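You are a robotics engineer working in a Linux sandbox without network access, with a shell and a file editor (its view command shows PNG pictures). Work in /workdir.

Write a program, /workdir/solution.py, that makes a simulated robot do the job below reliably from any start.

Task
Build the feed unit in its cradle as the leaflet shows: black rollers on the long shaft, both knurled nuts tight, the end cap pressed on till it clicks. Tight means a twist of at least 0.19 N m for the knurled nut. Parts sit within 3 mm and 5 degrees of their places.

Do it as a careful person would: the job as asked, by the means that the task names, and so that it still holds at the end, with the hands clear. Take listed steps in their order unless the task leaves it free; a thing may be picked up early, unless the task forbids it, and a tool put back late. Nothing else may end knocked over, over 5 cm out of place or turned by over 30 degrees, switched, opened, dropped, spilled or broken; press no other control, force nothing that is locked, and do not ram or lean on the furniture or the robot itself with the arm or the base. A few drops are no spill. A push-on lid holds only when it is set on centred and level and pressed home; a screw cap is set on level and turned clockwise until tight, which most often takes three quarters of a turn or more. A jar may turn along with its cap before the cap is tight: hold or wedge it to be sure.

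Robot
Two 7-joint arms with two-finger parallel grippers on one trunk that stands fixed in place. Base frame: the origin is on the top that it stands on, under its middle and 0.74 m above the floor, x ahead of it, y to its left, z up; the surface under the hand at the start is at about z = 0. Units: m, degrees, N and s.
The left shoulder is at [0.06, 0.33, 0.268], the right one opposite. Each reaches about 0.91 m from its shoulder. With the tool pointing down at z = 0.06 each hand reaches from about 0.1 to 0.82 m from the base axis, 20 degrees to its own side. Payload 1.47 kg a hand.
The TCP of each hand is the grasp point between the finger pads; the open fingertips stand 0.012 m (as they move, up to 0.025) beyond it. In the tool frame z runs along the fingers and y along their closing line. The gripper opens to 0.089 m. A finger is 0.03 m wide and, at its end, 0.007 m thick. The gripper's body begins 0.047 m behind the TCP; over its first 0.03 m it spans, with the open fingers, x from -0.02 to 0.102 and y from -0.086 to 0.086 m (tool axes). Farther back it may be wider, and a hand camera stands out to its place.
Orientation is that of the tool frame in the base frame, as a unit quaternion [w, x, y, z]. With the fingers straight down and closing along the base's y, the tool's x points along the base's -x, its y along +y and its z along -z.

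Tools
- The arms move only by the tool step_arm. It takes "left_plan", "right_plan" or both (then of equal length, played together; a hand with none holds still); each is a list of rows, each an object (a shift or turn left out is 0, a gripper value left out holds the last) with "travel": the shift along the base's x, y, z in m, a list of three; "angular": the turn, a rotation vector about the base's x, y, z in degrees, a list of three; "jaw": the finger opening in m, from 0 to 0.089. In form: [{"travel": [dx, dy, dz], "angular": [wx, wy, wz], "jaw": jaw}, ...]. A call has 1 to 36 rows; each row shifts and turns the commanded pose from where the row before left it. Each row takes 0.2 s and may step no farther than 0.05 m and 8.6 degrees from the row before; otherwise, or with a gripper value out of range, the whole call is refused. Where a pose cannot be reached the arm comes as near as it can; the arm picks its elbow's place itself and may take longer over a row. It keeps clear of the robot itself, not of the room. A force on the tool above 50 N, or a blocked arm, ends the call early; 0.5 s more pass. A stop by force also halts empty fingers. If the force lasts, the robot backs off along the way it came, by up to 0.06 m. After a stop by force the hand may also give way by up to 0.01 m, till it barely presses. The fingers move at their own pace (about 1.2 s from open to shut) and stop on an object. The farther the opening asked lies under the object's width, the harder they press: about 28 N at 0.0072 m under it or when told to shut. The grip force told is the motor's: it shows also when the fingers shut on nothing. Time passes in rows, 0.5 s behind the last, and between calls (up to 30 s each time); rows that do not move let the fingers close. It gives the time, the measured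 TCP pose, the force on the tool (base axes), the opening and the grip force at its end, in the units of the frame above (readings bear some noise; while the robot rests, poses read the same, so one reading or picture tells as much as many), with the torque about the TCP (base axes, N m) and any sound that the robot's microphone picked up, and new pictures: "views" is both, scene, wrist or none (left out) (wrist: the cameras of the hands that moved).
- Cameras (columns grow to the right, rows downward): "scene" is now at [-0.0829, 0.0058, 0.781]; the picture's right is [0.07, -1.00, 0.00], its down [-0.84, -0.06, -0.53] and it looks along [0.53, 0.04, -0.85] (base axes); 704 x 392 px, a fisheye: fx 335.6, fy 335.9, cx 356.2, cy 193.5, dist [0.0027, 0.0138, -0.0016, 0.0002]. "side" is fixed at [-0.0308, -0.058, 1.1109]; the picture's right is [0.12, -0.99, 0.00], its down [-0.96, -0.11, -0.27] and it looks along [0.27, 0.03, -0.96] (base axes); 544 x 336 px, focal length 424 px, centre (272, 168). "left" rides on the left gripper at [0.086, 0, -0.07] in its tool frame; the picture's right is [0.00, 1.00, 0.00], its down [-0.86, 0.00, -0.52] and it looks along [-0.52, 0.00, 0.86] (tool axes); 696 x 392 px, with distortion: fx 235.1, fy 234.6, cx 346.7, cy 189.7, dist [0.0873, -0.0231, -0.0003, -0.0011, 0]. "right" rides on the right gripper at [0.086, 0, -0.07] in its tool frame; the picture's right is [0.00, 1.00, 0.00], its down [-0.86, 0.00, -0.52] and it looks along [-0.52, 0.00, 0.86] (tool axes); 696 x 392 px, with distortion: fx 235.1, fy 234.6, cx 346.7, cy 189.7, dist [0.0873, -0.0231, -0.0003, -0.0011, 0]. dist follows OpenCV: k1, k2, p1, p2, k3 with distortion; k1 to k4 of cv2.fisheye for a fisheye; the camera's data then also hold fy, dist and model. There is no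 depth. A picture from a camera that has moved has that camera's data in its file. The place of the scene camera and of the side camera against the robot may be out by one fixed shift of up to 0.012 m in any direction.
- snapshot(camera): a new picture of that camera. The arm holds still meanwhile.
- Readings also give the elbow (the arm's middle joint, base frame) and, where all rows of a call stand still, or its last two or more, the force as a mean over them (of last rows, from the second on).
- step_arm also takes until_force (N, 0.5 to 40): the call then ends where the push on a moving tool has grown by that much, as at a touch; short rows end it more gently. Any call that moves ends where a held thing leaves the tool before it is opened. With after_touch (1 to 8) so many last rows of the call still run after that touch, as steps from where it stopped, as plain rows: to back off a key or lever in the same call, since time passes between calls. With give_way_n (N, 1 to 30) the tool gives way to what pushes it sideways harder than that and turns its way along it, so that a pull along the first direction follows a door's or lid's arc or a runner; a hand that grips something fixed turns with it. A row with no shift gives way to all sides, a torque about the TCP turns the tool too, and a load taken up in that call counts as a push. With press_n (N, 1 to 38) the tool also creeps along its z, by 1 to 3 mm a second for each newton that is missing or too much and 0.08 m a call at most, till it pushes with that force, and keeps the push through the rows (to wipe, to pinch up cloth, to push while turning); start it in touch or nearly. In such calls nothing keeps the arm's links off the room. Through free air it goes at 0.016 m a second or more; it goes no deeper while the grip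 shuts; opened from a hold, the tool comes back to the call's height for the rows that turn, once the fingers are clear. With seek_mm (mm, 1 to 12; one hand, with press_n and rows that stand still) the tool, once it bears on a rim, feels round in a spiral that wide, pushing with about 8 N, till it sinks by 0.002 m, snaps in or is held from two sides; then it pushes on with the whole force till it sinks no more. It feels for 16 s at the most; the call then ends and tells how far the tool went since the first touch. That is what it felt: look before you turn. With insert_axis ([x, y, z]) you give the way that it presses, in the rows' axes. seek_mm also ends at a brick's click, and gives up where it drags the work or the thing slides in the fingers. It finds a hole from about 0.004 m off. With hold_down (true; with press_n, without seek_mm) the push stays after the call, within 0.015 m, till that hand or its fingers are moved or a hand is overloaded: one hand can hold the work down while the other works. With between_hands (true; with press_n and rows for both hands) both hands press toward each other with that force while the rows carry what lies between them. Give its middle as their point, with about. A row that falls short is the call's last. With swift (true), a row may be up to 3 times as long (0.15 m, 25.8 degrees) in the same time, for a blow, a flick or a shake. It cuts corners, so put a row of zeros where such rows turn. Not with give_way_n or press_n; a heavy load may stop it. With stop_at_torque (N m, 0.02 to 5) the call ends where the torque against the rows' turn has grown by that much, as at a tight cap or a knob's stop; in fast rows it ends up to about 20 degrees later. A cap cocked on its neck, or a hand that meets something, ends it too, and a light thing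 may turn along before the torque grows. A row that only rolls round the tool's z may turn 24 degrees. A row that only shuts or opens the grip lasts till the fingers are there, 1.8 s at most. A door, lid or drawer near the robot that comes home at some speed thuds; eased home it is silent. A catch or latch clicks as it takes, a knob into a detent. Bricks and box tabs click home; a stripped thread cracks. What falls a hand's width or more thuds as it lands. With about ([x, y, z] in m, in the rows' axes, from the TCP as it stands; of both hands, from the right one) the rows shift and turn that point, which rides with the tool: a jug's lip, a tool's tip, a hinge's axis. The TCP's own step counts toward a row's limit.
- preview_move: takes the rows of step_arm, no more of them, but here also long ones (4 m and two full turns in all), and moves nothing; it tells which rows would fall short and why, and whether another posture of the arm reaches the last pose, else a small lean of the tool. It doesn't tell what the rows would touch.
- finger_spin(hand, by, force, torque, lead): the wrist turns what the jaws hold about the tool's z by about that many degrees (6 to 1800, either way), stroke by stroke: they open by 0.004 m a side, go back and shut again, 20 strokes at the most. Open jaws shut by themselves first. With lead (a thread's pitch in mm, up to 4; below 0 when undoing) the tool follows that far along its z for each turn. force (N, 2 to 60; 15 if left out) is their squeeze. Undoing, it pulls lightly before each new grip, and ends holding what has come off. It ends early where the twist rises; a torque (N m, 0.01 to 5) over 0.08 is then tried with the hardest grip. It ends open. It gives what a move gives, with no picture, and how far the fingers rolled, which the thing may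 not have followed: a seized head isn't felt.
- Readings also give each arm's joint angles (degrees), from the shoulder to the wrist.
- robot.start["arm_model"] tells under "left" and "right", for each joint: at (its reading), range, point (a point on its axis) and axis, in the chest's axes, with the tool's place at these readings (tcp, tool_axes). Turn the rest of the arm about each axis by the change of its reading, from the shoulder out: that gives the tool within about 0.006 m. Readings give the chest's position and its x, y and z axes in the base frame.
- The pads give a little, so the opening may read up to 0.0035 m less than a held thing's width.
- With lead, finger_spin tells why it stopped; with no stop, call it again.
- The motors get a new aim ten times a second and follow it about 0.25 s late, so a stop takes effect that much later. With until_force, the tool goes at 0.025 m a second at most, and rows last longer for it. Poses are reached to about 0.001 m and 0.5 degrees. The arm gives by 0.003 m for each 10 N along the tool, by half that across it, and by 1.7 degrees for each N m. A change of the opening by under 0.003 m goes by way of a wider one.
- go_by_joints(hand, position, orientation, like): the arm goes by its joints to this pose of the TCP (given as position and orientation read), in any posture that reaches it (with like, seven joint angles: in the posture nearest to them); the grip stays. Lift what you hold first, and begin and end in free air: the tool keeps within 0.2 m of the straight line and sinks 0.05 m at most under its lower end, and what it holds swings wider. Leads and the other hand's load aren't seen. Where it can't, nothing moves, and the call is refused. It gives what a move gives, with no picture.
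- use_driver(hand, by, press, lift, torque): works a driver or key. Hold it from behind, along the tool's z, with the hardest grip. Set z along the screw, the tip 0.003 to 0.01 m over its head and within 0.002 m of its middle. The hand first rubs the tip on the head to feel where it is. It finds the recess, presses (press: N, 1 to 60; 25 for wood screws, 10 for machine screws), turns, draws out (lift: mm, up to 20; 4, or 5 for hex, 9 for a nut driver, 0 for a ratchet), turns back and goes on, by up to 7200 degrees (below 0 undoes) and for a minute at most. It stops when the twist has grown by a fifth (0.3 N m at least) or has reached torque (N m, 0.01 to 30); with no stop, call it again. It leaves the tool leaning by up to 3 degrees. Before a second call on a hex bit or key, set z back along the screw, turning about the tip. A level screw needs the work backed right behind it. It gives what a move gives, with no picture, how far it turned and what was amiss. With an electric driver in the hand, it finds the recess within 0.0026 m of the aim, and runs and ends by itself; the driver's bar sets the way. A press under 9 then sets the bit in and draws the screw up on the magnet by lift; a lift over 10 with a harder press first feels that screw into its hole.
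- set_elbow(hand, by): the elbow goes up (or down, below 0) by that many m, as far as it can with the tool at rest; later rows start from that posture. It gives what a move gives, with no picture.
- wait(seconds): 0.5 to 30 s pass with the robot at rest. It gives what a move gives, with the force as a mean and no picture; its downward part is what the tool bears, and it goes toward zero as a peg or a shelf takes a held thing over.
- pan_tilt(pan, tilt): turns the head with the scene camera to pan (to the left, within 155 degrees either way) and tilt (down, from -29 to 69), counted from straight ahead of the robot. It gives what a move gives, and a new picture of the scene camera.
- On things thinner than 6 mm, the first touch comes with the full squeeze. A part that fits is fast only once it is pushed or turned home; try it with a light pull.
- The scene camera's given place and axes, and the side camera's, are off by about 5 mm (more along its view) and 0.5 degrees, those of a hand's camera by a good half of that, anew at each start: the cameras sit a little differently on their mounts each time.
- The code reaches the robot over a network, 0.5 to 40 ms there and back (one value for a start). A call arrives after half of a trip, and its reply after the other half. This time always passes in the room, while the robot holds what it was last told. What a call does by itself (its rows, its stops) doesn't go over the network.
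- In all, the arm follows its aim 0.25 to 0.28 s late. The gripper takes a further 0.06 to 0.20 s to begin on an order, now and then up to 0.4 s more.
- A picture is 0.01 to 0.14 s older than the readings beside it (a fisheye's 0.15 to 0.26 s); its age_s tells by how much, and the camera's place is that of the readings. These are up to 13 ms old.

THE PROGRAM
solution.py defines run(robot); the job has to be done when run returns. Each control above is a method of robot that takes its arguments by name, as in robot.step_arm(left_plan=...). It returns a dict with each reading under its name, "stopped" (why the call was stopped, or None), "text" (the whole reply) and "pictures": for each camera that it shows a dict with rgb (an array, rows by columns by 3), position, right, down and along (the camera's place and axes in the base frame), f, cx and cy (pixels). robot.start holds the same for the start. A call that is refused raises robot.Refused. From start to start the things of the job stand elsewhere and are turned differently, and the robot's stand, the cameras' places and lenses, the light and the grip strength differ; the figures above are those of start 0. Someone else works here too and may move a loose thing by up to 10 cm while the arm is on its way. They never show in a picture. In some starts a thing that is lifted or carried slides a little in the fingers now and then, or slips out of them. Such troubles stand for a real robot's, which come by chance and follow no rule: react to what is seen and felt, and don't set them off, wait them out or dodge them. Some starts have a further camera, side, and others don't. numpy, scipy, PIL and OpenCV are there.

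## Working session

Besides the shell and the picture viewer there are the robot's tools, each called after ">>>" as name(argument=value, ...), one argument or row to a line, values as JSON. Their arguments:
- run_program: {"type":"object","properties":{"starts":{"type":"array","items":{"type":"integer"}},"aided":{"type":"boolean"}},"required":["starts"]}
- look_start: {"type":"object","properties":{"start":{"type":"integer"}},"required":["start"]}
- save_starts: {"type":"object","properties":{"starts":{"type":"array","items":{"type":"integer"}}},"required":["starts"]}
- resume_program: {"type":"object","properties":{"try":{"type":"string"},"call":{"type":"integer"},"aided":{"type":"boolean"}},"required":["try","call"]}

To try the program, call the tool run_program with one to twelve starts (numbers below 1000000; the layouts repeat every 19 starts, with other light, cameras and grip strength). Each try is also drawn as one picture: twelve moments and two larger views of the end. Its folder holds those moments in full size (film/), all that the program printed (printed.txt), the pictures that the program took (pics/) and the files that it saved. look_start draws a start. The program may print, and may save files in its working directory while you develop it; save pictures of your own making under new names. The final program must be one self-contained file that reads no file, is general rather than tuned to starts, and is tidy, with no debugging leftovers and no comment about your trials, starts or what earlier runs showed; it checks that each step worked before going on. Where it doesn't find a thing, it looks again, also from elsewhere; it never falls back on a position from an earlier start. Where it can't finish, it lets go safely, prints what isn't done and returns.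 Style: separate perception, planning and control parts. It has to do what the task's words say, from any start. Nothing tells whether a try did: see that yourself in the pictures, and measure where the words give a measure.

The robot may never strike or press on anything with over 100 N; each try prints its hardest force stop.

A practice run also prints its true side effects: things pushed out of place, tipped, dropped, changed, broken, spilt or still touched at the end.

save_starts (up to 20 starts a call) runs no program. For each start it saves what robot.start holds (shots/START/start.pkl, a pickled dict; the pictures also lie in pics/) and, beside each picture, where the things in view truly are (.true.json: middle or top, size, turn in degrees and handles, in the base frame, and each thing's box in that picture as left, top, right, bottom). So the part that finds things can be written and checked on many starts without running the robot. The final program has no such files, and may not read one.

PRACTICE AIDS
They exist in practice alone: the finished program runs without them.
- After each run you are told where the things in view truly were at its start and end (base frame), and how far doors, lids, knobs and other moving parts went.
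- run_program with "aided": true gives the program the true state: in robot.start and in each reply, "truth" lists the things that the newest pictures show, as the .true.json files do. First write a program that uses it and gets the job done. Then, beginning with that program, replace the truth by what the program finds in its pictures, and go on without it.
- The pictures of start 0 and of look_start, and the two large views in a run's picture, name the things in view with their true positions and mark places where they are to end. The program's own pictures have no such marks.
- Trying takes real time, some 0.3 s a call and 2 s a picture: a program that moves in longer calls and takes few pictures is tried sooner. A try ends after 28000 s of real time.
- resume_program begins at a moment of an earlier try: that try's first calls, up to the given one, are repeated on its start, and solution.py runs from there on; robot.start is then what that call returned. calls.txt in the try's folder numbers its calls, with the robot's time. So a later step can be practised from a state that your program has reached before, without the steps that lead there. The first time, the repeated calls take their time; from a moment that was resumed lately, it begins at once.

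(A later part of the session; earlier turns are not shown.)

```bash
cd /workdir; cat dev/src/d_act.py
```

```text
# ======================================================================================================================
# Control
# ======================================================================================================================

GUARDED_BELOW = 0.15
LIGHT_FORCE, GUARD_FORCE, CAP_FORCE = 2.8, 6, 18
SLOW_ROW = 1.1 * MM
FEELING_OFFSETS = np.concatenate([circle(radius * MM, count=count)[0] for radius, count in ((0, 2), (1.2, 5), (2.6, 8))])


class Trouble(Exception):
    """A step did not work."""


class Defeat(Exception):
    """The work cannot go on."""


class Arm:
    """One arm with its gripper and camera. held is the part between its fingers, in the tool frame."""

    def __init__(self, robot, name):
        self.robot, self.name, self.reply = robot, name, robot.start
        self.shoulder = np.add(robot.start["chest position"], robot.start["arm_model"][name]["point"][0])
        self.side = np.sign(self.shoulder[1])
        self.mount, self.gains = np.zeros(6), np.ones(3)
        self.parked = False
        self.held, self.held_width = None, 0.0
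        self.failed_poses, self.sounds = [], ""

    def read(self, reading):
        return np.array(self.reply[f"{self.name}_{reading}"], float)

    @property
    def pose(self):
        return Pose(self.read("position"), Rotation.from_quat(np.roll(self.read("orientation"), -1)).as_matrix())

    @property
    def width(self):
        return float(self.read("gripper_width"))

    @property
    def roll(self):
        by_joint = 180 + self.side * self.read("joint angles")[6]
        return by_joint + wrap(roll_of(self.pose, self.shoulder) - by_joint)

    @property
    def twisted(self):
        """Whether the shoulder has wound far round or the wrist has flipped over."""
        joints = self.read("joint angles")
        return abs(joints[0]) > 135 or max(abs(joints[2]), abs(joints[4])) > 100 or joints[5] < 0

    @property
    def load(self):
        return from_tool(self.held, self.pose)

    def play(self, rows_from_here, preview=False, **options):
        """Plays the rows that the function gives, and watches the grip. Gives why they ended early, or None."""
        self.parked = False
        for _ in range(3):
            rows, stopped = rows_from_here(), None
            while rows and not stopped:
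                plan, rows = {f"{self.name}_plan": rows[:36]}, rows[36:]
                if preview and "fall short" in self.robot.preview_move(**plan)["text"]:
                    return "out of reach"
                self.reply = self.robot.step_arm(**plan, **options)
                self.sounds += str(self.reply.get("heard", ""))
                stopped = self.reply["stopped"] or ("out of reach" if "out of reach" in self.reply["text"] else None)
            if self.held and self.width < self.held_width - 4 * MM:
                kind, self.held = self.held.kind, None
                raise Trouble(f"the {kind.name} slipped out of the fingers")
            if "left the tool" not in str(stopped):
                break
        return stopped

    def move(self, goal, longest=ROW_TRAVEL, **options):
        return self.play(lambda: rows_through([self.pose, goal], longest), **options)

    def set_jaw(self, jaw):
        self.play(lambda: [{"jaw": min(max(jaw, 0), WIDE_OPEN)}])

    def arrive(self, goal, stopped):
        pose = self.pose
        if np.linalg.norm(pose.place - goal.place) > (3 if stopped else 15) * MM or np.trace(pose.axes.T @ goal.axes) < 2.997:
            raise Trouble(f"the {self.name} hand did not get to {np.round(goal.place, 3)} ({stopped})")

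    def travel(self, goal, height=TRAVEL_HEIGHT, jaw=WIDE_OPEN):
        """Takes the empty hand up to at least this height, across while the jaw is set, and down to goal."""
        def rows():
            clear = just_above(self.pose) if self.pose.place[2] < GUARDED_BELOW else self.pose
            start = raised(clear, height)
            across = rows_through([start, *swing(start, self.roll, raised(goal, height), self.shoulder), goal])
            across[0]["jaw"] = jaw
            return rows_through([self.pose, clear, start]) + across

        self.arrive(goal, self.play(rows, preview=True))
        sag = elbow_sag(self.read("elbow"), self.pose, self.shoulder)
        if sag > 15 * MM:
            with contextlib.suppress(self.robot.Refused):
                self.reply = self.robot.set_elbow(hand=self.name, by=sag)

    def carry(self, goal, obstacles):
        """Takes the held part gently to goal or above it, no higher than the things on the way call for."""
        def rows():
            start = just_above(self.pose)
            path = carrying_path(start, self.roll, goal, self.held, round(self.held_width, 3), self.shoulder, obstacles)
            return rows_through([self.pose, start, *path, raised(goal, path[-1].place[2])], CARRYING_ROW)

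        stopped = self.play(rows, preview=True)
        self.arrive(raised(goal, self.pose.place[2]), stopped)

    def descend(self, goal):
        """Goes to goal unless something is in the way. It takes a second touch to be sure of that."""
        self.arrive(goal, self.move(goal, until_force=GUARD_FORCE) and self.move(goal, until_force=GUARD_FORCE))

    def settle(self, goal, within=0.4 * MM):
        """Corrects for the joints' friction until the held part's underside, or else the TCP, is where goal has it."""
        point = self.held.place if self.held else np.zeros(3)
        for _ in range(6):
            pose = self.pose
            error = goal.place - pose.place + (goal.axes - pose.axes) @ point
            if np.hypot(*error[:2]) < within and abs(error[2]) < within + 0.3 * MM:
                break
            self.move(shifted(pose, 0.8 * error))

    def feel_down(self, depth, force=LIGHT_FORCE):
        """Goes slowly down by depth or until something bears the hand. Tells whether something did."""
        return bool(self.move(shifted(self.pose, -depth * UP), SLOW_ROW, until_force=force))

    def stir(self):
        """Leads the held part once round a small circle while pressing it lightly down."""
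        pose, ring = self.pose, circle(0.8 * MM, count=8)[0]
        rows = rows_through([pose, *(shifted(pose, point) for point in ring), pose])
        self.play(lambda: rows, press_n=LIGHT_FORCE, insert_axis=[0, 0, -1])

    def roll_to(self, roll):
        """Turns the held part about its own axis while pressing it lightly down."""
        poses = spun(self.pose, self.load.place, np.linspace(0, roll - self.roll, 5))
        self.play(lambda: rows_through(poses), press_n=LIGHT_FORCE, insert_axis=[0, 0, -1])

    def grip(self, thing, width, aside=0.0):
        """Shuts the fingers on a thing. That brings its middle to aside along their closing line."""
        self.set_jaw(0)
        least, most = (width - 3 * MM, width + 2 * MM) if thing.lean < 1 else (5 * MM, width + FINGER_ROOM)
        if not least < self.width < most:
            self.set_jaw(max(width, self.width) + FINGER_ROOM)
            raise Trouble(f"the fingers did not shut properly on the {thing.kind.name}")
        self.held, self.held_width = in_tool(thing, self.pose), self.width
        self.held.place[1] += aside - self.held.point(up=thing.kind.height / 2 * (thing.lean > 1))[1]

    def let_go(self):
        self.held = None
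        self.set_jaw(self.held_width + FINGER_ROOM)

    def park(self):
        """Takes the empty hand out to its own side, with the elbow up; by the joints where rows do not get it there."""
        if self.parked:
            return
        azimuth = 85 * self.side
        goal = Pose(at_height(self.shoulder + 0.35 * turn_z(azimuth)[:, 0], 0.35), tool_axes(azimuth + 180))
        with contextlib.suppress(Trouble):
            self.travel(goal, 0.26)
        if self.twisted or apart(self.pose.place, goal.place) > 0.05:
            self.move(raised(self.pose, goal.place[2]))
            if self.pose.place[2] < 0.2:
                raise Trouble(f"the {self.name} hand cannot rise")
            self.reply = self.robot.go_by_joints(
                hand=self.name, position=goal.place.tolist(), like=[-85, -15, 0, 115, 0, 80, 0],
                orientation=np.roll(Rotation.from_matrix(goal.axes).as_quat(), 1).tolist())
        self.parked = True

    def look(self):
        self.reply = self.robot.wait(seconds=0.5)
        return View(self.robot.snapshot(camera=self.name)["pictures"][self.name], self.mount, self.gains)


class Scout:
    """Takes the hand cameras round to find things. One arm works at a time while the other waits at the side."""

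    def __init__(self, arms):
        self.arms, self.bench, self.origin, self.first_views = arms, None, np.zeros(3), []

    def use(self, arm):
        for other in sorted(self.arms, key=lambda other: other is arm):
            if other is not arm or arm.twisted:
                other.park()
        return arm

    def look_from(self, arm, poses):
        """The views from those of the poses that the arm gets to."""
        views = []
        for pose in poses:
            if can_drop_to(pose, arm.shoulder):
                with contextlib.suppress(Trouble):
                    self.use(arm).travel(raised(pose, GUARDED_BELOW))
                    if pose.place[2] < GUARDED_BELOW:
                        arm.descend(pose)
                    views.append(arm.look())
        return views

    def sweep(self, arm, offsets):
        return self.look_from(arm, [station(self.origin, offset, arm.shoulder) for offset in offsets])

    def find_cradle(self):
        for offset, arm in itertools.product(CRADLE_STATIONS, self.arms):
            for view in self.sweep(arm, [offset]):
                for cradle in find_slabs([view], CRADLE, (0.35, 0.1 * arm.side), (0.2, 0.45)):
                    return cradle
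        raise Trouble("the cradle is not to be seen")

    def survey(self):
        """Finds the cradle, calibrates both cameras on it and lists what stands round it."""
        cradle, estimates = self.find_cradle(), []
        self.origin = cradle.place
        for arm in self.arms:
            facing = heading(cradle.place - arm.shoulder) + 180
            views = self.sweep(arm, NEAR_STATIONS)
            close = self.look_from(arm, [Pose(cradle.point(up=0.18), tool_axes(facing + arm.side * turn))
                                         for turn in (-135, -45, 45, 135)])
            found = calibrate(views + close, cradle.place)
            if found:
                arm.mount, refined, showing = found
                arm.gains = colour_gains(showing, refined)
                estimates += [refined] * (1 + 2 * len(close))
            for view in views + close:
                view.remount(arm.mount)
                view.balance(arm.gains)
            self.first_views += views + close
        if not estimates:
            raise Trouble("the cradle does not show clearly")
        yaw = cradle.yaw + np.mean([wrap(estimate.yaw - cradle.yaw, 180) for estimate in estimates])
        self.bench = Bench(Thing(CRADLE, np.mean([estimate.place for estimate in estimates], axis=0), turn_z(yaw)))
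        for part in self.bench.update(self.first_views):
            if self.bench.lacks(part.kind):
                self.bench.loose.append(part)
            elif part.kind in SMALL_PARTS and apart(part.place, cradle.place) > 0.36:
                self.bench.fixtures.append(part)
        if self.bench.lacking:
            self.look_again(FAR_STATIONS)
        return self.bench

    def look_again(self, offsets):
        """Brings the list of the parts that stand upright up to date. Gives the views."""
        views = [view for arm in sorted(self.arms, key=lambda arm: arm.parked) for view in self.sweep(arm, offsets)]
        if not views:
            raise Trouble("the hands cannot get round to look")
        for view in views:
            view.earlier = next((old for old in self.first_views if np.linalg.norm(old.eye - view.eye) < 4 * MM), None)
        for part in self.bench.update(views):
            self.admit(part)
        return views

    def search(self):
        """Looks over the bench again, and from other places if need be, for the parts that are lacking, any way up."""
        bench = self.bench
        for offsets in (NEAR_STATIONS, FAR_STATIONS):
            views = self.look_again(offsets)
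            for kind in bench.lacking:
                for guess in find_tumbled(kind, views, self.origin, bench.SPREAD, resting_heights(bench.things, kind))[:4]:
                    self.admit(guess)
            if not bench.lacking:
                break

    def sees_in_unit(self, arm, part, least):
        """Whether a part shows at this place in the unit. A doubtful view is followed by others."""
        scores = []
        for pose in seat_stations(part, arm.shoulder, arm.roll):
            scores += [seen_at_seat(part, view) for view in self.look_from(arm, [pose])]
            if scores and np.mean(scores) > least + 0.08:
                break
        return bool(scores) and np.mean(scores) > least

    def admit(self, guess):
        """Lists a part as found if its kind is lacking. Unless it is in the holder, it has to stand a close look first."""
        bench, kind = self.bench, guess.kind
        if not bench.lacks(kind):
            return
        if kind.slender and guess.lean < 1:
            bench.loose.append(guess)
            return
        obstacles, views = Obstacles(bench.things), []
        lowest = 0.135 if bench.lacks(FRAME) or kind is PLATE else guess.middle[2] + 0.055
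        options = [(close_stations(guess.middle, lowest, arm.shoulder, obstacles), arm) for arm in self.arms]
        options.sort(key=lambda option: 0.05 * option[1].parked - sum(0.4 - pose.place[2] for pose in option[0]))
        for stations, arm in options:
            if len(views) < 3:
                views += self.look_from(arm, stations)
        if len(views) > 1:
            part = at_rest(examine(guess, views, resting_heights(bench.things, kind)))
            if part.score > 0.19:
                bench.loose.append(part)


class Builder:
    """Does the leaflet's steps in their order."""

    def __init__(self, robot):
        self.robot = robot
        self.arms = [Arm(robot, "right"), Arm(robot, "left")]
        self.scout, self.bench = Scout(self.arms), None
        self.handy = {}

    def build(self):
        self.bench = self.scout.survey()
        for step in STEPS:
            self.do(step)
            self.bench.built.append(self.bench.in_place(step))
            print(f"Fitted: {step.kind.name}")

    def do(self, step):
        """Moves parts until the step's part is home, and takes up the work again where a move goes wrong."""
        patience, unsure = 10, self.bench.lacks(step.kind)
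        while patience > 0:
            plan = None
            try:
                if unsure:
                    self.scout.search()
                if self.found_in_place(step):
                    return
                plan, patience, unsure = self.next_plan(step), patience - 0.2, False
                self.take(plan)
                if plan.fits:
                    return self.fit(plan, step, wary=patience > 7.5)
                self.put_down(plan, plan.goal, 0)
                unsure = self.bench.lacks(plan.thing.kind)
            except (Trouble, self.robot.Refused) as trouble:
                print(f"At the {step.kind.name}: {trouble}")
                patience, unsure = patience - (1 if plan else 4), True
                if plan:
                    self.recover(plan, step)
        raise Defeat(f"the {step.kind.name} could not be fitted")

    def recover(self, plan, step):
        """Returns a part that is still held to where it came from; one that got lost over the unit may have dropped in."""
        arm, seat = plan.arm, self.bench.in_place(step)
        arm.failed_poses.append(plan.goal if arm.held else plan.start)
        if arm.held:
            with contextlib.suppress(Trouble, self.robot.Refused):
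                self.put_down(plan, plan.start, plan.thing.place[2])
            if arm.held:
                arm.let_go()
        elif plan.fits and self.bench.lacks(step.kind) and apart(arm.pose.place, seat.place) < 0.06:
            seat.place[2] += UNFASTENED_LIFT.get(step.kind, 0)
            if self.scout.sees_in_unit(arm, seat, 0.3):
                self.bench.loose.append(seat)

    def found_in_place(self, step):
        """Whether a part that needs no fastening has turned up in its place; it then no longer counts as loose."""
        seat = self.bench.in_place(step)
        for part in self.bench.loose:
            if (part.kind is step.kind and part.kind not in UNFASTENED_LIFT and part.lean < 1
                    and np.linalg.norm(part.place - seat.place) < 3 * MM):
                self.bench.loose.remove(part)
                return True
        return False

    def planner(self, part, things=None):
        return Planner(part, things or self.bench.things, self.bench.cradle, self.arms)

    def is_awkward(self, part):
        """Whether a small part has fallen over, or stands where it could not be taken for fitting when its turn comes."""
        if part not in self.handy:
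            turn = max(index for index, step in enumerate(STEPS) if step.kind is part.kind)
            by_then = self.bench.fixtures + [self.bench.in_place(step) for step in STEPS[:turn]]
            self.handy[part] = part.kind not in SMALL_PARTS or part.place[2] < MM and self.planner(part, by_then).is_handy()
        return not self.handy[part]

    def best_plan(self, parts, step):
        """The best plan to fit one of the parts as the step asks, or else to set one aside, or None."""
        planners = [self.planner(part) for part in parts]
        plans = ([plan for planner in planners if planner.thing.kind is step.kind for plan in planner.plans_to_fit(step)]
                 or [plan for planner in planners for plan in planner.plans_to_set_aside()])
        return min(plans, key=lambda plan: plan.cost, default=None)

    def in_the_way(self, plan):
        """The other parts that the hand would hardly get past in taking the plan's part. Shafts are moved reluctantly."""
        hand = arm_points(plan.start, plan.width + FINGER_ROOM, plan.arm.shoulder)
        return [part for part in self.bench.loose
                if part is not plan.thing and (plan.cost > 4.5 or not part.kind.slender) and crowds(part, hand, 3.5 * MM)]

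    def next_plan(self, step):
        """The plan to fit a part of the step's kind or to make one ready. Awkward parts and those in the way go first."""
        loose = self.bench.loose
        due = [part for part in loose if part.kind is step.kind]
        for parts in [[part] for part in loose if self.is_awkward(part)] + [due]:
            plan = self.best_plan(parts, step)
            if plan:
                clearing = self.best_plan(self.in_the_way(plan), step)
                return clearing if clearing and not self.in_the_way(clearing) else plan
        for margin in (0.012, 0.03):
            plan = self.best_plan([other for other in loose if any(crowds(other, underside(part), margin) for part in due)], step)
            if plan:
                return plan
        self.bench.loose = [part for part in loose if part not in due]
        raise Trouble("no hand can take it where it is" if due else "it is nowhere to be seen")

    def take(self, plan):
        arm, part = self.scout.use(plan.arm), plan.thing
        held, jaw, flat = in_tool(part, plan.start), plan.width + FINGER_ROOM, isinstance(part.kind, Slab)
        hover = hover_height(part, plan.start, jaw)

        def grasp(seen, height=0.0):
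            if seen.score < 0.17:
                self.bench.loose.remove(plan.thing)
                raise Trouble(f"the {part.kind.name} is no longer where it was")
            return raised(holding_pose(held, seen.place, seen.axes @ held.axes.T), height)

        if flat:
            arm.travel(raised(plan.start, TRAVEL_HEIGHT))
            part = fit_on_table(part, [arm.look()])
        arm.travel(grasp(part, max(hover, GUARDED_BELOW)), jaw=jaw)
        if abs(arm.width - jaw) > MM:
            arm.set_jaw(jaw)
        arm.descend(grasp(part, hover))
        part = seen_close(part, arm.look())
        arm.settle(grasp(part, hover), 1.2 * MM)
        arm.descend(grasp(part))
        arm.settle(grasp(part), 0.6 * MM)
        self.bench.loose.remove(plan.thing)
        arm.grip(part, plan.width, held.middle[1])

    def put_down(self, plan, goal, floor):
        """Puts the held part down on something at the height floor, and notes how it has come to lie."""
        arm = plan.arm
        arm.carry(goal, Obstacles(self.bench.things))
        above = raised(goal, goal.place[2] + (24 if arm.held.kind.slender else 8) * MM)
        arm.descend(above)
        arm.settle(above, (0.5 if arm.held.kind.slender else 2) * MM)
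        arm.move(shifted(goal, -2 * MM * UP), SLOW_ROW, until_force=LIGHT_FORCE)
        part = from_tool(arm.held, Pose(arm.pose.place, goal.axes))
        arm.let_go()
        if max(part.lean, plan.thing.lean) < 1 and part.place[2] < floor + 5 * MM:
            self.bench.loose.append(Thing(part.kind, at_height(part.place, floor), part.axes, part.score))
        else:
            self.scout.admit(part)

    def fit(self, plan, step, wary):
        arm, seat = plan.arm, self.bench.in_place(step)

        def over_seat(height):
            return holding_pose(arm.held, at_height(seat.place, height), plan.goal.axes)

        arm.carry(over_seat(step.entry + 30 * MM), Obstacles(self.bench.things))
        seen = seen_close(arm.load, arm.look(), 6 * MM)
        if wary and seen.score > 0.27 and apart(seen.place, arm.load.place) > 3.2 * MM:
            raise Trouble("it has slid in the fingers")
        arm.descend(over_seat(step.entry + 7 * MM))
        arm.settle(over_seat(step.entry + 4 * MM))
        {NUT: self.screw_on, CAP: self.press_on}.get(step.kind, self.slide_in)(arm, step, over_seat)
        if step.kind not in UNFASTENED_LIFT:
            self.confirm(arm, seat)

    def confirm(self, arm, seat):
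        """Checks that a part that was felt to go in shows in its place, or at least nowhere else."""
        for _ in range(2):
            if self.scout.sees_in_unit(arm, seat, 0.21):
                return
            self.scout.search()
            if not self.bench.lacks(seat.kind):
                raise Trouble("it has not stayed in its place")
        print(f"The {seat.kind.name} was felt to go in, but does not show clearly.")

    @staticmethod
    def work_down(arm, goal, past):
        """Lowers the held part gently towards goal, and feels for the way in for as long as it is caught above past."""
        offsets = list(FEELING_OFFSETS)
        arm.feel_down(arm.pose.place[2] - goal.place[2])
        while arm.load.place[2] > past:
            caught = arm.pose.place[2]
            arm.stir()
            if arm.pose.place[2] > caught - 0.8 * MM:
                if not offsets:
                    raise Trouble("it does not go in")
                arm.settle(Pose(at_height(goal.place + offsets.pop(0), caught + 2 * MM), goal.axes), 0.5 * MM)
            arm.feel_down(arm.pose.place[2] - goal.place[2])

    def slide_in(self, arm, step, over_seat):
        release = release_height(step)
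        goal = over_seat(release - 1.5 * MM * (release == step.seat))
        self.work_down(arm, goal, step.catch - 3.5 * MM)
        for _ in range(3):
            if arm.load.place[2] > release + 1.2 * MM:
                arm.stir()
                arm.feel_down(arm.pose.place[2] - goal.place[2], GUARD_FORCE)
        part, pose = arm.load, arm.pose
        arm.let_go()
        if release == step.seat and not step.kind.slender and abs(part.place[2] - release + 0.5 * MM) > 1.7 * MM:
            if not abs(self.felt_excess(arm, step)) < 2 * MM:
                arm.set_jaw(arm.held_width + FINGER_ROOM)
                arm.descend(pose)
                arm.grip(part, arm.held_width)
                raise Trouble("it does not sit home")

    @staticmethod
    def felt_excess(arm, step):
        """Lays the fingertips on the part that they have let go of. Gives how much too high it is, or nan if it's gone."""
        def tips():
            return arm.pose.place[2] - finger_drop(arm.pose.axes, arm.width)

        top = step.seat + step.kind.height
        above = shifted(arm.pose, (top + 14 * MM - tips()) * UP)
        arm.move(above)
        arm.set_jaw(arm.held_width - FINGER_ROOM)
        excess = tips() - top if arm.feel_down(tips() - top + 5 * MM, GUARD_FORCE) else np.nan
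        arm.move(above)
        return excess

    def screw_on(self, arm, step, over_seat):
        """Starts the thread with the wrist, before the fingers first open, and then spins the nut down tight."""
        self.work_down(arm, over_seat(step.seat), step.entry - 1.5 * MM)
        for roll in (320, 130):
            arm.roll_to(roll)
        arm.held = None
        for squeeze in (15, 15, 15, 22, 22, 28, 28, 28):
            arm.reply = self.robot.finger_spin(hand=arm.name, by=1080, force=squeeze, lead=NUT_PITCH_MM, torque=NUT_TORQUE)
            tight = "twist" in str(arm.reply["stopped"])
            if tight or arm.width < arm.held_width:
                break
        excess = self.felt_excess(arm, step)
        if np.isnan(excess):
            raise Trouble("it has come off its post")
        if not tight or excess > 2 * MM:
            raise Defeat("a knurled nut does not screw down tight")

    def press_on(self, arm, step, over_seat):
        arm.sounds = ""
        self.work_down(arm, over_seat(step.seat), step.entry - 3.5 * MM)
        arm.feel_down(arm.load.place[2] - step.seat + 9 * MM, CAP_FORCE)
        if "snap" not in arm.sounds and "click" not in arm.sounds:
            raise Trouble("it does not click")
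        arm.let_go()

    def clear_hands(self):
        for arm in sorted(self.arms, key=lambda arm: arm.parked):
            try:
                arm.park()
            except (Trouble, self.robot.Refused) as trouble:
                print(f"While clearing the hands: {trouble}")


def run(robot):
    builder = Builder(robot)
    try:
        builder.build()
        print("The feed unit is built.")
    except Exception as trouble:
        done = len(builder.bench.built) if builder.bench else 0
        print(f"Stopped: {trouble}. Not done: {', '.join(step.kind.name for step in STEPS[done:])}.")
    builder.clear_hands()
```

```bash
cd /workdir; cat dev/src/a_head.py dev/src/c_plan.py | head -c 29500
```

```text
"""Builds the feed unit in its cradle, step by step as its leaflet shows.

The file has four parts: the dimensions of the kit and the robot, perception (fitting the parts' outlines to the
hand cameras' pictures), planning (grasps, free spots and paths) and control (moves, fits and the order of the steps).
Lengths are in metres and angles in degrees, in the robot's base frame unless said otherwise.
"""
import contextlib
import copy
import functools
import itertools
from collections import namedtuple

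import cv2
import numpy as np
from scipy.spatial.transform import Rotation

MM = 0.001
UP = np.array([0.0, 0.0, 1.0])
UPSIDE_DOWN = np.diag([-1.0, 1.0, -1.0])


# ======================================================================================================================
# Dimensions
# ======================================================================================================================

class Round:
    """A turned part: a stack of cylinders, each given as (radius, from height, to height) in mm, and its bore."""

    def __init__(self, name, steps, bore=0.0, open_ends=2):
        self.name = name
        self.steps = np.array(steps) * MM
        self.bore = bore * MM
        self.radius = self.steps[:, 0].max()
        self.height = self.steps[-1, 2]
        self.size = max(self.height, 2 * self.radius)
        self.hull = np.array([(0, 0, z, radius) for radius, *ends in self.steps for z in ends])
        self.mouths = [0.0, self.height][:open_ends if bore else 0]
        self.slender = self.height > 8 * self.radius
        self.reversible = len(self.mouths) == 2 and self.steps[0, 0] == self.steps[-1, 0]
        self.tips_at = np.degrees(np.arctan2(self.steps[0, 0], 0.62 * self.height))


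class Slab:
    """A flat part. Holes are (along, across, radius) and posts (along, across, top, radius), in mm."""

    def __init__(self, name, length, width, height, holes=(), posts=()):
        self.name = name
        self.length, self.width, self.height = length * MM, width * MM, height * MM
        self.holes = np.reshape(holes, (-1, 3)) * MM
        self.posts = np.reshape(posts, (-1, 4)) * MM
        self.size = np.hypot(self.length, self.width)
        self.radius = self.size / 2
        self.corners = np.array([[1, 1, 0], [-1, 1, 0], [-1, -1, 0], [1, -1, 0]]) * [self.length / 2, self.width / 2, 0]
        self.hull = np.r_[[(x, y, z, 0) for x, y, _ in self.corners for z in (0, self.height)], self.posts]
        self.slender, self.reversible, self.tips_at = False, not posts, 38.0


BUSH = Round("flanged bush", [(6.7, 0, 10), (10, 10, 18)], 4.2)
SPACER = Round("spacer sleeve", [(8.5, 0, 12)], 5.4)
BLACK_ROLLER = Round("black roller", [(15, 0, 20)], 5.2)
WHITE_ROLLER = Round("white roller", [(15, 0, 20)], 5.2)
NUT = Round("knurled nut", [(8, 0, 5), (13, 5, 14)], 4.0)
PULLEY = Round("belt pulley", [(18, 0, 3), (14.5, 3, 11), (18, 11, 14)], 4.2)
CAP = Round("end cap", [(8.1, 0, 14)], 4.1, open_ends=1)
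LONG_SHAFT = Round("long shaft", [(4, 0, 17), (5, 17, 83), (4, 83, 126.5)])
SHORT_SHAFT = Round("short shaft", [(4, 0, 17), (5, 17, 83), (4, 83, 102)])
FRAME = Slab("lower frame", 150, 44, 11.6, [(-15.5, 0, 7), (15.5, 0, 7)], [(-60, 0, 108, 6), (60, 0, 108, 6)])
PLATE = Slab("top plate", 150, 44, 10, [(-15.5, 0, 7), (15.5, 0, 7), (-60, 0, 4.3), (60, 0, 4.3)])
CRADLE = Slab("cradle", 199.5, 75.5, 8, [(a, b, 4.4) for a in (-92, 92) for b in (-29, 29)],
              [(way * a, b, 16, 4) for way in (-1, 1) for a in range(48, 80, 6) for b in (-26, 26)])
HOLDER = Slab("shaft holder", 88, 36, 22)
BLOCK = Slab("bush block", 76, 76, 12, [(a, b, 7) for a in (-22.5, 22.5) for b in (-22.5, 22.5)])
ROD_END = Round("end of a shaft or post", [(4, 0, 10)])
SMALL_PARTS = BUSH, SPACER, BLACK_ROLLER, WHITE_ROLLER, NUT, PULLEY, CAP
LEAFLET_WIDTH, LEAFLET_HEIGHT, LEAFLET_LEAN = 0.43, 0.255, 0.62
CRADLE_COLOUR = np.array([150.0, 181.0, 169.0])
HOLDER_SOCKET, HOLDER_FLOOR, POST_SHOULDER = 24 * MM, 5 * MM, 87 * MM
MOUNT_SPREAD = np.array([2.7, 2.7, 5, 4, 4, 4])  # how a hand camera's seat varies, in mm and milliradians
NUT_PITCH_MM, NUT_TORQUE = 1.25, 0.28
LIKENESS_OF_SEAT = {FRAME: 0.16, BUSH: 0.09, CAP: 0.08}  # how much of a part's outline its empty place has too
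UNFASTENED_LIFT = {NUT: 7.5 * MM, CAP: 2 * MM}

# The leaflet's steps. Each part goes to a place along the cradle (to the left of its middle). Its underside first
# meets something at the height "entry", can catch for the last time at "catch" and is home at "seat".
Step = namedtuple("Step", "kind along entry catch seat")
STEPS = [Step(kind, *np.array(lengths) * MM) for kind, *lengths in [
    (FRAME, 0, 15.5, 15.5, 8),
    (BUSH, 15.5, 20, 20, 10), (BUSH, -15.5, 20, 20, 10),
    (LONG_SHAFT, 15.5, 28, 28, 10), (SHORT_SHAFT, -15.5, 28, 28, 10),
    (SPACER, 15.5, 136.5, 93, 28), (SPACER, -15.5, 112, 93, 28),
    (BLACK_ROLLER, 15.5, 136.5, 93, 40), (WHITE_ROLLER, -15.5, 112, 93, 40),
    (SPACER, 15.5, 136.5, 93, 60), (SPACER, -15.5, 112, 93, 60),
    (BLACK_ROLLER, 15.5, 136.5, 93, 72), (WHITE_ROLLER, -15.5, 112, 93, 72),
    (PLATE, 0, 136.5, 105, 95),
    (BUSH, 15.5, 136.5, 105, 95), (BUSH, -15.5, 112, 105, 95),
    (NUT, 60, 116, 116, 105), (NUT, -60, 116, 116, 105),
    (PULLEY, 15.5, 136.5, 136.5, 113),
    (CAP, 15.5, 136.5, 136.5, 127.7)]]


def turn_z(angle):
    cos, sin = np.cos(np.radians(angle)), np.sin(np.radians(angle))
    return np.array([[cos, -sin, 0], [sin, cos, 0], [0, 0, 1]])


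def turn_y(angle):
    cos, sin = np.cos(np.radians(angle)), np.sin(np.radians(angle))
    return np.array([[cos, 0, sin], [0, 1, 0], [-sin, 0, cos]])


def heading(vector):
    return np.degrees(np.arctan2(vector[1], vector[0]))


def wrap(angle, period=360):
    return (angle + period / 2) % period - period / 2


def unit(vectors):
    return vectors / (np.linalg.norm(vectors, axis=-1, keepdims=True) + 1e-12)


def apart(a, b):
    """The distance between two points as seen from above."""
    return np.hypot(a[0] - b[0], a[1] - b[1])


def at_height(point, z):
    return np.array([point[0], point[1], z])



# ======================================================================================================================
# Planning
# ======================================================================================================================

Pose = namedtuple("Pose", "place axes")

CAMERA_PLACE, CAMERA_AXES = np.array([0.086, 0, -0.07]), np.array([[0, 1, 0], [-0.86, 0, -0.52], [-0.52, 0, 0.86]]).T
WIDE_OPEN = 0.089
HAND_LENGTH = 0.247
TRAVEL_HEIGHT = 0.21
NEAREST = 0.25
ROLL_RANGE = (28, 332)
WRIST_RANGE = (0.155, 0.62)
ROW_TRAVEL, CARRYING_ROW, ROW_TURN = 0.048, 0.026, 8.4
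ARM_FEET = [(0.06, 0.33), (0.06, -0.33)]


def tool_axes(yaw, tilt=0.0):
    """Fingers down with the camera looking along yaw; a tilt swings the fingertips that way too."""
    return turn_z(yaw) @ turn_y(-tilt) @ UPSIDE_DOWN


def leaning(direction, upright=UP):
    """The shortest rotation from upright to direction, as a rotation vector."""
    return unit(np.cross(upright, direction)) * np.arccos(np.clip(upright @ direction, -1, 1))


def yaw_and_lean(axes):
    lean = leaning(axes[:, 2], -UP)
    return heading(-Rotation.from_rotvec(-lean).apply(axes[:, 0])), lean


def roll_of(pose, shoulder):
    """The tool's yaw counted from the arm's own direction, which is what the last joint limits."""
    return (yaw_and_lean(pose.axes)[0] - heading(pose.place - shoulder)) % 360


def flange_and_wrist(pose, shoulder):
    """Where the hand joins the arm, and the middle of the wrist, which stands off the tool's axis."""
    flange = pose.place - HAND_LENGTH * pose.axes[:, 2]
    outward = at_height(flange - shoulder, 0)
    return flange, flange - 0.076 * unit(outward - (outward @ pose.axes[:, 2]) * pose.axes[:, 2])


def elbow_sag(elbow, pose, shoulder):
    """How far the elbow could rise by swinging round the line from the shoulder to the wrist."""
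    axis = unit(flange_and_wrist(pose, shoulder)[1] - shoulder)
    spoke = np.cross(axis, np.cross(elbow - shoulder, axis))
    return float(np.linalg.norm(spoke) * np.hypot(*axis[:2]) - spoke[2])


def in_reach(pose, shoulder):
    """Whether the arm gets there with its elbow up, neither folded nor stretched, clear of the mast and the other arm."""
    flange, wrist = flange_and_wrist(pose, shoulder)
    outward = at_height(flange - shoulder, 0)
    by_mast = shoulder + outward * np.clip(-shoulder @ outward / (outward @ outward), 0, 1)
    return (apart(wrist, shoulder) > WRIST_RANGE[0] and np.linalg.norm(wrist - shoulder) < WRIST_RANGE[1]
            and wrist[2] > 0.08 and apart(by_mast, (0, 0)) > 0.11 + 0.08 * (1 + pose.axes[2, 2]) ** 2
            and min(apart(point, shoulder * [1, -1, 1]) for point in (flange, (flange + pose.place) / 2)) > 0.23
            and ROLL_RANGE[0] <= roll_of(pose, shoulder) <= ROLL_RANGE[1])


def raised(pose, height):
    """The pose lifted to at least this height. Next to an arm's foot it is also drawn back along the fingers."""
    rise = max(height - pose.place[2], 0)
    back = np.clip(2 * (0.13 - min(apart(pose.place, foot) for foot in ARM_FEET)), 0, rise)
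    return Pose(at_height(pose.place - back * pose.axes[:, 2], pose.place[2] + rise), pose.axes)


def just_above(pose):
    return raised(pose, pose.place[2] + 25 * MM)


def can_drop_to(pose, shoulder):
    return in_reach(pose, shoulder) and in_reach(raised(pose, TRAVEL_HEIGHT), shoulder)


def shifted(pose, travel):
    return Pose(pose.place + travel, pose.axes)


def spun(pose, centre, angles):
    """The pose turned by each of the angles about the upright line through centre."""
    return [Pose(centre + turn @ (pose.place - centre), turn @ pose.axes) for turn in map(turn_z, angles)]


def in_tool(thing, pose):
    """A thing's pose in the frame of the tool."""
    return Thing(thing.kind, (thing.place - pose.place) @ pose.axes, pose.axes.T @ thing.axes, thing.score)


def from_tool(held, pose):
    """A held thing's pose in the base frame."""
    return Thing(held.kind, pose.place + pose.axes @ held.place, pose.axes @ held.axes, held.score)


def holding_pose(held, place, axes):
    """The tool's pose with these axes that has the held part's underside at place."""
    return Pose(place - axes @ held.place, axes)


def swing(start, start_roll, end, shoulder, longest=ROW_TRAVEL):
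    """Poses from start to end, one a row, that keep off the arm's own foot and within the last joint's range."""
    def measures(pose, roll):
        out = flange_and_wrist(pose, shoulder)[0] - shoulder
        return np.r_[heading(out), np.hypot(*out[:2]), out[:2], pose.place[2], heading(pose.place - shoulder) + roll,
                     yaw_and_lean(pose.axes)[1]]

    def between(share):
        azimuth, radius, x, y, height, yaw, *lean = first + share * (last - first)
        flange = shoulder + turn_z(azimuth)[:, 0] * max(np.hypot(x, y), min(radius, NEAREST))
        axes = Rotation.from_rotvec(lean).as_matrix() @ tool_axes(yaw)
        return Pose(at_height(flange + HAND_LENGTH * axes[:, 2], height), axes)

    first, last = measures(start, start_roll), measures(end, roll_of(end, shoulder))
    for count in itertools.count(1):
        poses = [between(share) for share in np.linspace(0, 1, count + 1)]
        if len(rows_through(poses, longest)) == count:
            return poses[1:]


def rows_through(poses, longest=ROW_TRAVEL):
    """The rows of step_arm that lead straight from each pose to the next."""
    rows = []
    for start, end in zip(poses, poses[1:]):
        travel, turn = end.place - start.place, Rotation.from_matrix(end.axes @ start.axes.T).as_rotvec(degrees=True)
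        count = 1 + int(max(np.linalg.norm(travel) / longest, np.linalg.norm(turn) / ROW_TURN))
        rows += [{"travel": (travel / count).tolist(), "angular": (turn / count).tolist()} for _ in range(count)]
    return rows


def fingertip(jaw):
    """How far the fingertips stand beyond the TCP; the fingers swing on links."""
    return np.sqrt(0.055 ** 2 - (jaw / 2 - 0.009) ** 2) - 0.030


def finger_drop(axes, jaw):
    """How far the fingers' lowest corner lies below the TCP."""
    return 15 * MM * abs(axes[2, 0]) - fingertip(jaw) * axes[2, 2]


@functools.lru_cache(maxsize=None)
def hand_points(jaw):
    """Points on the fingers, knuckles, body and camera, in the tool frame."""
    def box(*spans):
        grid = np.stack(np.meshgrid(*(np.linspace(a, b, 2 + int((b - a) / 7)) for a, b in spans)), -1).reshape(-1, 3)
        return grid[np.any(grid[..., None] == spans, axis=(1, 2))]

    half, tip = jaw / 2 / MM, fingertip(jaw) / MM
    finger = [box((-15, 15), (half, half + 7), (tip - 20, tip)), box((-15, 15), (half, half + 12), (tip - 44, tip - 20)),
              box((-13, 13), (half, half + 28), (-42, tip - 44)), box((-10, 10), (half, min(0.85 * half + 54, 86)), (-60, -33))]
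    body = [box((-20, 27), (-52, 52), (-75, -42)), box((-38, 38), (-52, 52), (-140, -75)),
            box((-46, 46), (-46, 46), (-210, -140)), box((72, 108), (-14, 14), (-100, -62)),
            box((42, 72), (-8, 8), (-105, -93)), box((-56, -32), (-15, 15), (-115, -78))]
    return np.concatenate(body + finger + [points * [1, -1, 1] for points in finger]) * MM


def arm_points(pose, jaw, shoulder):
    """Points on the hand and under the wrist, in the base frame."""
    return np.concatenate([pose.place + hand_points(round(jaw, 4)) @ pose.axes.T]
                          + [joint + circle(0.05, -0.045, 24)[0] for joint in flange_and_wrist(pose, shoulder)])


def columns(thing):
    """A thing as upright columns that stand on the bench: rows of x, y, top and radius."""
    def rod(radius, low, high, along=0.0, across=0.0):
        return [(*(thing.point(along, across, z) + lying * radius * UP), radius)
                for z in np.linspace(high, low, 1 + (lying > 0.02) + int(lying * (high - low) / radius))]

    kind, lying = thing.kind, np.hypot(*thing.axes[:2, 2])
    if kind is None:
        return [(*thing.point(LEAFLET_LEAN * z + 0.01, across, z + 0.005), 0.012)
                for z in np.linspace(0, LEAFLET_HEIGHT, 18)
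                for across in np.linspace(-1, 1, 30) * (LEAFLET_WIDTH / 2 - 0.008)]
    if isinstance(kind, Round):
        insets = np.minimum(0.6 * lying * kind.steps[:, 0], np.ptp(kind.steps[:, 1:], axis=1) / 2)
        rods = kind.steps + np.outer(insets, [0, 1, -1])
    else:
        ticks = (np.linspace(-half, half, 2 + int(half / (3.3 * MM))) for half in kind.corners[0, :2] - 5 * MM)
        rods = ([(5 * MM, 0, kind.height, *place) for place in itertools.product(*ticks)]
                + [(radius, kind.height, top, *place) for *place, top, radius in kind.posts])
    return [column for measures in rods for column in rod(*measures)]


def surroundings(cradle, taken):
    """The wall behind the work place and the neighbouring work places, as columns so wide that their sides are straight.

    A neighbouring place begins only beyond a part that has rolled over there.
    """
    radius, along = 20.0, (taken.middle - cradle.place) @ cradle.axes[:, 0] if taken else 0
    edges = {side: 0.41 if side * along < 0.37 else side * along + 0.08 for side in (1, -1)}
    return [(*cradle.point(0, -0.35 - radius, 0.8), radius)] + [
        (*cradle.point(side * (edge + farther + radius), 0, height), radius)
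        for side, edge in edges.items() for farther, height in ((0, 0.05), (0.08, 0.18))]


class Obstacles:
    """What the hand has to keep clear of, as maps of heights. Of a thing that is to be taken, only tall posts count."""

    ROBOT = [(*foot, 0.5, 0.066) for foot in ARM_FEET] + [(0.005, 0, 0.11, 0.068), (0, 0, 0.8, 0.03)]
    CORNER, CELLS = np.array([-0.3, -1.1]), np.array([1400, 2200])
    MARGINS = tuple(np.array([16, 11, 7, 4, 2, 1]) * MM)

    def __init__(self, things, taken=None):
        self.columns = self.ROBOT + [column for thing in things if thing is not taken for column in columns(thing)]
        self.columns += surroundings(next(thing for thing in things if thing.kind is CRADLE), taken)
        if taken and taken.kind is FRAME:
            self.columns += [column for column in columns(taken) if column[2] > 0.07]
        self.maps = {}

    def heights(self, points, margin):
        """The height of the highest obstacle within margin of each of the points."""
        if margin not in self.maps:
            self.maps[margin] = np.zeros(self.CELLS[::-1], np.float32)
            for *centre, top, radius in sorted(self.columns, key=lambda column: column[2]):
                cell = np.round((centre - self.CORNER) / MM).astype(int).tolist()
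                cv2.circle(self.maps[margin], cell, round((radius + margin) / MM), float(top), -1)
        cells = np.clip(np.round((points[:, :2] - self.CORNER) / MM).astype(int), 0, self.CELLS - 1)
        return self.maps[margin][cells[:, 1], cells[:, 0]]

    def overlap(self, points, margin):
        """How far the points would have to rise to clear all that is within margin of them."""
        return np.max(self.heights(points, margin) - points[:, 2])

    def clearance(self, points):
        """About how far the points can shift sideways before they meet something."""
        return next((margin for margin in self.MARGINS if self.overlap(points, margin) < 0), 0.0)


def resting_heights(things, kind):
    """A function that tells, for middles of a fallen part, how high above the bench it could have come to rest.

    The height is below zero where that room is taken by one of the things.
    """
    props = np.array([column for thing in things if thing.kind for column in columns(thing)])
    reach, slim = kind.size / 2, min(kind.radius, kind.height / 2) - 1.5 * MM

    def floors(middles):
        spots, which = np.unique(np.round(middles[:, :2] / 0.005) * 0.005, axis=0, return_inverse=True)
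        near = props[np.linalg.norm(props[:, :2] - spots.mean(axis=0), axis=1) < 0.1 + reach]
        under = np.hypot(spots[:, :1] - near[:, 0], spots[:, 1:] - near[:, 1]) < near[:, 3] + reach
        heights = np.max(under * near[:, 2], axis=1, initial=0)[which.ravel()]
        for thing in things:
            x, y, z = np.abs((middles - (thing.middle if thing.kind else thing.point(0.1))) @ thing.axes).T
            if thing.kind is None:
                heights[(x < 0.1) & (y < LEAFLET_WIDTH / 2)] = -1
            elif isinstance(thing.kind, Slab):
                heights[(x < thing.kind.length / 2) & (y < thing.kind.width / 2) & (z < thing.kind.height / 2)] = -1
            else:
                heights[(np.hypot(x, y) < thing.kind.radius + slim) & (z < thing.kind.height / 2 + slim)] = -1
        return heights

    return floors


def underside(thing):
    """Points that cover a thing's footprint, at its lowest height."""
    return np.array(columns(thing))[:, :3] * [1, 1, 0] + thing.extent()[0] * UP


def low_path(poses, held, jaw, shoulder, obstacles):
    """The poses, at heights that carry a held part in one arch a little above all that is in the way."""
    heights = []
    for index, pose in enumerate(poses):
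        points = np.concatenate([arm_points(pose, jaw, shoulder), underside(from_tool(held, pose))])
        tops = np.clip(obstacles.heights(points, (25 if 0 < index < len(poses) - 1 else 16) * MM), 10 * MM, 0.2)
        heights.append(pose.place[2] + np.max(tops + 16 * MM - points[:, 2]))
    heights = [max(heights[max(index - 1, 0):index + 2]) for index in range(len(poses))]
    heights = np.minimum(np.maximum.accumulate(heights), np.maximum.accumulate(heights[::-1])[::-1])
    return [Pose(at_height(pose.place, height), pose.axes) for pose, height in zip(poses, heights)]


def carrying_path(start, start_roll, goal, held, jaw, shoulder, obstacles):
    """A low path from start to goal. It leads round tall things rather than over them where a short detour will do."""
    def by_way_of(*stops):
        poses, roll = [start], start_roll
        for stop in (*stops, goal):
            poses, roll = poses + swing(poses[-1], roll, stop, shoulder, CARRYING_ROW), roll_of(stop, shoulder)
        return low_path(poses, held, jaw, shoulder, obstacles)

    def cost(path):
        blocked = any(obstacles.overlap(arm_points(pose, jaw, shoulder), 4 * MM) > 0 or not in_reach(pose, shoulder)
                      for pose in path[1:-1])
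        return max(pose.place[2] for pose in (*path, goal)) + 2 * MM * len(path) + blocked

    def stops_near(pose, other):
        aside = turn_z(heading(other.place - pose.place))
        return [[]] + [[shifted(pose, aside @ [ahead, side, 0])] for ahead in (0, 0.06) for side in (-0.07, 0.07)]

    paths = [by_way_of()]
    if cost(paths[0]) > max(start.place[2], goal.place[2]) + 0.04 + 2 * MM * len(paths[0]):
        paths += [by_way_of(*first, *last) for first in stops_near(start, goal) for last in stops_near(goal, start)]
    return min(paths, key=cost)


# The fingertips' height over the underside of a part that is held for fitting. Where the fingertips are lower than
# LOWEST_BY_SHAFT, the long shaft meets the palm: parts that sit lower on a shaft slide the rest of the way.
HOLD_HEIGHTS = {BUSH: 10.8 * MM, NUT: 3 * MM, LONG_SHAFT: 90 * MM, SHORT_SHAFT: 85 * MM}
DEEPEST_HOLD, FINGER_ROOM, LOWEST_BY_SHAFT = 2.2 * MM, 8 * MM, 73 * MM
TILTS = -75, -58, -45, -30, -20, -10, 0, 8, 15, 24, 32

Grasp = namedtuple("Grasp", "cost pose width")
Plan = namedtuple("Plan", "cost arm thing width start goal fits")


def like_turns(thing):
    """The turns about the upright that leave a thing as it is."""
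    if isinstance(thing.kind, Slab):
        return [0, 180] if thing.lean < 1 else [0]
    return range(0, 360, 10) if abs(wrap(thing.lean, 180)) < 10 else [0]


def grasp_at(point, yaw, tilt, offset, lowest, width):
    """The tool's pose with the fingers' lowest corner at that height and point between them, offset along their width."""
    axes = tool_axes(yaw, tilt)
    place = point - offset * axes[:, 0]
    return Pose(place + axes[:, 2] * (lowest + finger_drop(axes, width) - place[2]) / axes[2, 2], axes)


def fitting_grasps(thing):
    """The ways to take a thing such that it can go straight into the unit."""
    kind = thing.kind
    if isinstance(kind, Slab):
        return [grasp for grasp in slab_grasps(thing) if grasp.width == kind.width and thing.lean < 1]
    if kind.slender and thing.lean > 1:
        return list(round_grasps(thing))
    width = 2 * kind.steps[-1, 0]
    lowest = thing.place[2] + HOLD_HEIGHTS.get(kind, DEEPEST_HOLD)
    return [Grasp(0, grasp_at(thing.place, 0, 0, 0, lowest, width), width)] * (thing.lean < 1)


def all_grasps(thing):
    """The ways to take a thing, however it lies. Those cost more that lean, are off centre or take in little of it."""
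    if isinstance(thing.kind, Slab):
        return slab_grasps(thing)
    return itertools.chain(round_grasps(thing), skewed_grasps(thing) if abs(thing.lean - 90) < 25 else [])


def slab_grasps(thing):
    kind = thing.kind
    yaws = [0] if len(like_turns(thing)) > 1 else [0, 180]
    for yaw, tilt, lever in itertools.product(yaws, TILTS[3:], np.arange(-26, 27, 2) * MM):
        place, axes = grasp_at(kind.height / 2 * UP, yaw, tilt, lever + 0.3 * tilt * MM, DEEPEST_HOLD, kind.width)
        pose = Pose(thing.point(*place), thing.axes @ axes)
        lowest = pose.place[2] + np.min(hand_points(kind.width + FINGER_ROOM) @ pose.axes[2])
        if lowest > -4 * MM:
            yield Grasp(abs(tilt) / 20 + abs(lever) / 0.04, shifted(pose, max(1.5 * MM - lowest, 0) * thing.axes[:, 2]), kind.width)
    for (along, _, _, radius), turn, tilt, up, depth in itertools.product(
            kind.posts, (90, -90), TILTS[1:], (0.07, 0.05, 0.04), (18 * MM, 10 * MM)):
        point = thing.point(along, 0, up)
        depth = min(depth, point[2] - 1.2 * MM)
        yield Grasp(abs(tilt) / 50 + (18 * MM - depth) / (4 * MM),
                    grasp_at(point, thing.yaw + turn, tilt, 0, point[2] - depth, 2 * radius), 2 * radius)


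def round_grasps(thing):
    kind, way, width = thing.kind, heading(thing.axes[:, 2]), 2 * thing.kind.radius
    heights = np.arange(MM / 2, kind.height, MM)
    radii = kind.steps[np.searchsorted(kind.steps[:, 2], heights), 0]
    radii = np.minimum(np.maximum.accumulate(radii), np.maximum.accumulate(radii[::-1])[::-1])
    contacts, lowest = thing.place + np.outer(heights, thing.axes[:, 2]), thing.extent()[0] + DEEPEST_HOLD
    widest = contacts[radii == kind.radius].mean(axis=0)
    holds = [(widest, offset, bottom, abs(offset) / 0.1 + (bottom > lowest) / 2) for offset in np.arange(-9, 10, 3) * MM
             for bottom in np.unique(np.maximum(widest[2] - np.array([kind.size, 6 * MM, 2.5 * MM]), lowest))]
    if kind.slender:
        holds = [(point, 0, max(lowest, point[2] - 7 * MM), abs(height - 70 * MM) / 0.1)
                 for point, height in zip(contacts[10::10], heights[10::10])]
    yaws = [way] if len(like_turns(thing)) > 1 else [way, way + 180]
    for yaw, tilt, (point, offset, bottom, cost) in itertools.product(yaws, TILTS[1:], holds):
        pose = grasp_at(point, yaw, tilt, offset, bottom - (thing.lean > 45) * MM, width)
        x, _, z = ((contacts - pose.place) @ pose.axes).T
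        depths = np.clip(np.minimum(15 * MM - abs(x), fingertip(width) - z) / (3 * MM), 0, 1)
        bite = depths[radii == (radii[depths > 0].max(initial=0) if kind.slender else kind.radius)].sum()
        if bite > (8 if kind.slender else 3):
            yield Grasp(abs(tilt) / 150 + cost + 5 / bite, pose, width)


def skewed_grasps(thing):
    """Makeshift ways to take a lying part that is hard to get at: at an angle to its axis, off centre or high up."""
    kind, lowest = thing.kind, thing.extent()[0] + DEEPEST_HOLD - MM
    skews, holds = (0, 25, 65, 90), itertools.product([thing.middle], (0, 9.5 * MM, -9.5 * MM), (lowest, thing.middle[2] - 4 * MM))
    if kind.slender:
        skews, holds = (20, 40), [(thing.point(up=up), 0, lowest) for up in np.arange(0.02, kind.height - 0.015, 0.02)]
    turns = {(way * skew + back) % 360 for skew in skews for way in (1, -1) for back in (0, 180)}
    for (point, offset, bottom), turn, tilt in itertools.product(holds, turns, TILTS[3:]):
        cos, sin, _ = abs(turn_z(turn)[:, 0])
        width = 2 * kind.radius * np.hypot(cos, sin * thing.axes[2, 2]) + (0.04 / cos if kind.slender else kind.height) * sin
        yield Grasp(1 + 8 * sin * cos + abs(tilt) / 50 + abs(offset) / 0.02 + (bottom > lowest),
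                    grasp_at(point, heading(thing.axes[:, 2]) + turn, tilt, offset, bottom, width), width)


def set_downs(held, width):
    """The ways to put a held part down at the origin, as (cost, pose, whether it ends upright). A shaft is laid flat."""
    for tilt in TILTS[1:]:
        axes = tool_axes(0, tilt)
        part = from_tool(held, Pose(np.zeros(3), axes))
        lean = abs(wrap(part.lean, 180)) if part.kind.reversible else part.lean
        bottom = min(part.extent()[0], -finger_drop(axes, width))
        upright = lean < 0.65 * part.kind.tips_at and not part.kind.slender
        cost = abs(lean - 90) / 5 if part.kind.slender else lean / part.kind.tips_at if upright else 3 + max(lean, 80) / 10
        yield cost + (part.extent()[0] - bottom) / 0.012, Pose(-at_height(part.middle, bottom), axes), upright


def hover_height(thing, pose, jaw):
    """The TCP's height above a grasp at which the fingertips are a little clear of the thing."""
    tips = pose.place + fingertip(jaw) * pose.axes[:, 2]
    top = max((top for *place, top, radius in columns(thing) if apart(place, tips) < radius + 22 * MM), default=0)
    return max(min(top, thing.extent()[1]) + 12 * MM + finger_drop(pose.axes, jaw), pose.place[2])


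def release_height(step):
    """The height of a part's underside at which the fingers let go of it."""
    lowest = LOWEST_BY_SHAFT - DEEPEST_HOLD
    return max(step.seat, lowest) if step.entry > lowest else step.seat


# Where a hand goes to look: ahead, to its own side and up (in m), and its yaw to its own side. The first list counts
# from the robot's base, the others from the cradle.
CRADLE_STATIONS = [(0.38, 0.17, 0.33, 180), (0.42, 0.4, 0.33, 180), (0.3, 0.25, 0.3, -90), (0.5, 0.15, 0.3, 180)]
NEAR_STATIONS = [(0.13, 0.3, 0.25, -90), (0, 0.3, 0.25, -90), (0, 0.2, 0.25, 180), (-0.07, 0.05, 0.25, 90),
                 (0.13, 0.1, 0.25, 90)]
FAR_STATIONS = [(0.05, 0.33, 0.3, 90), (0.2, 0.33, 0.33, 150), (-0.06, 0.34, 0.28, 180), (0.02, 0.08, 0.24, 180),
                (-0.12, 0.04, 0.24, -130), (-0.04, 0.14, 0.3, -70)]


def station(origin, offset, shoulder):
    """A pose to look from, given as an offset for either arm and brought within that arm's range."""
    side = np.sign(shoulder[1])
    out = origin + np.multiply(offset[:3], [1, side, 1]) - at_height(shoulder, 0)
    azimuth, roll = heading(out), (side * offset[3] - heading(out)) % 360
    place = shoulder + turn_z(azimuth)[:, 0] * np.clip(np.hypot(*out[:2]), NEAREST, 0.55)
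    return Pose(at_height(place, out[2]), tool_axes(azimuth + np.clip(roll, ROLL_RANGE[0] + 5, ROLL_RANGE[1] - 5)))


def close_stations(point, lowest, shoulder, obstacles):
    """Up to three poses, above the height lowest, from which a hand's camera sees point closely from different sides."""
    options = []
    for roll, tilt, distance, aside in itertools.product(range(30, 331, 15), (0, 20, -25), (0.16, 0.19, 0.23, 0.28, 0.34),
                                                         ((0, 0), (0, -0.5), (0.5, -0.2), (-0.5, -0.2))):
        axes = too
```

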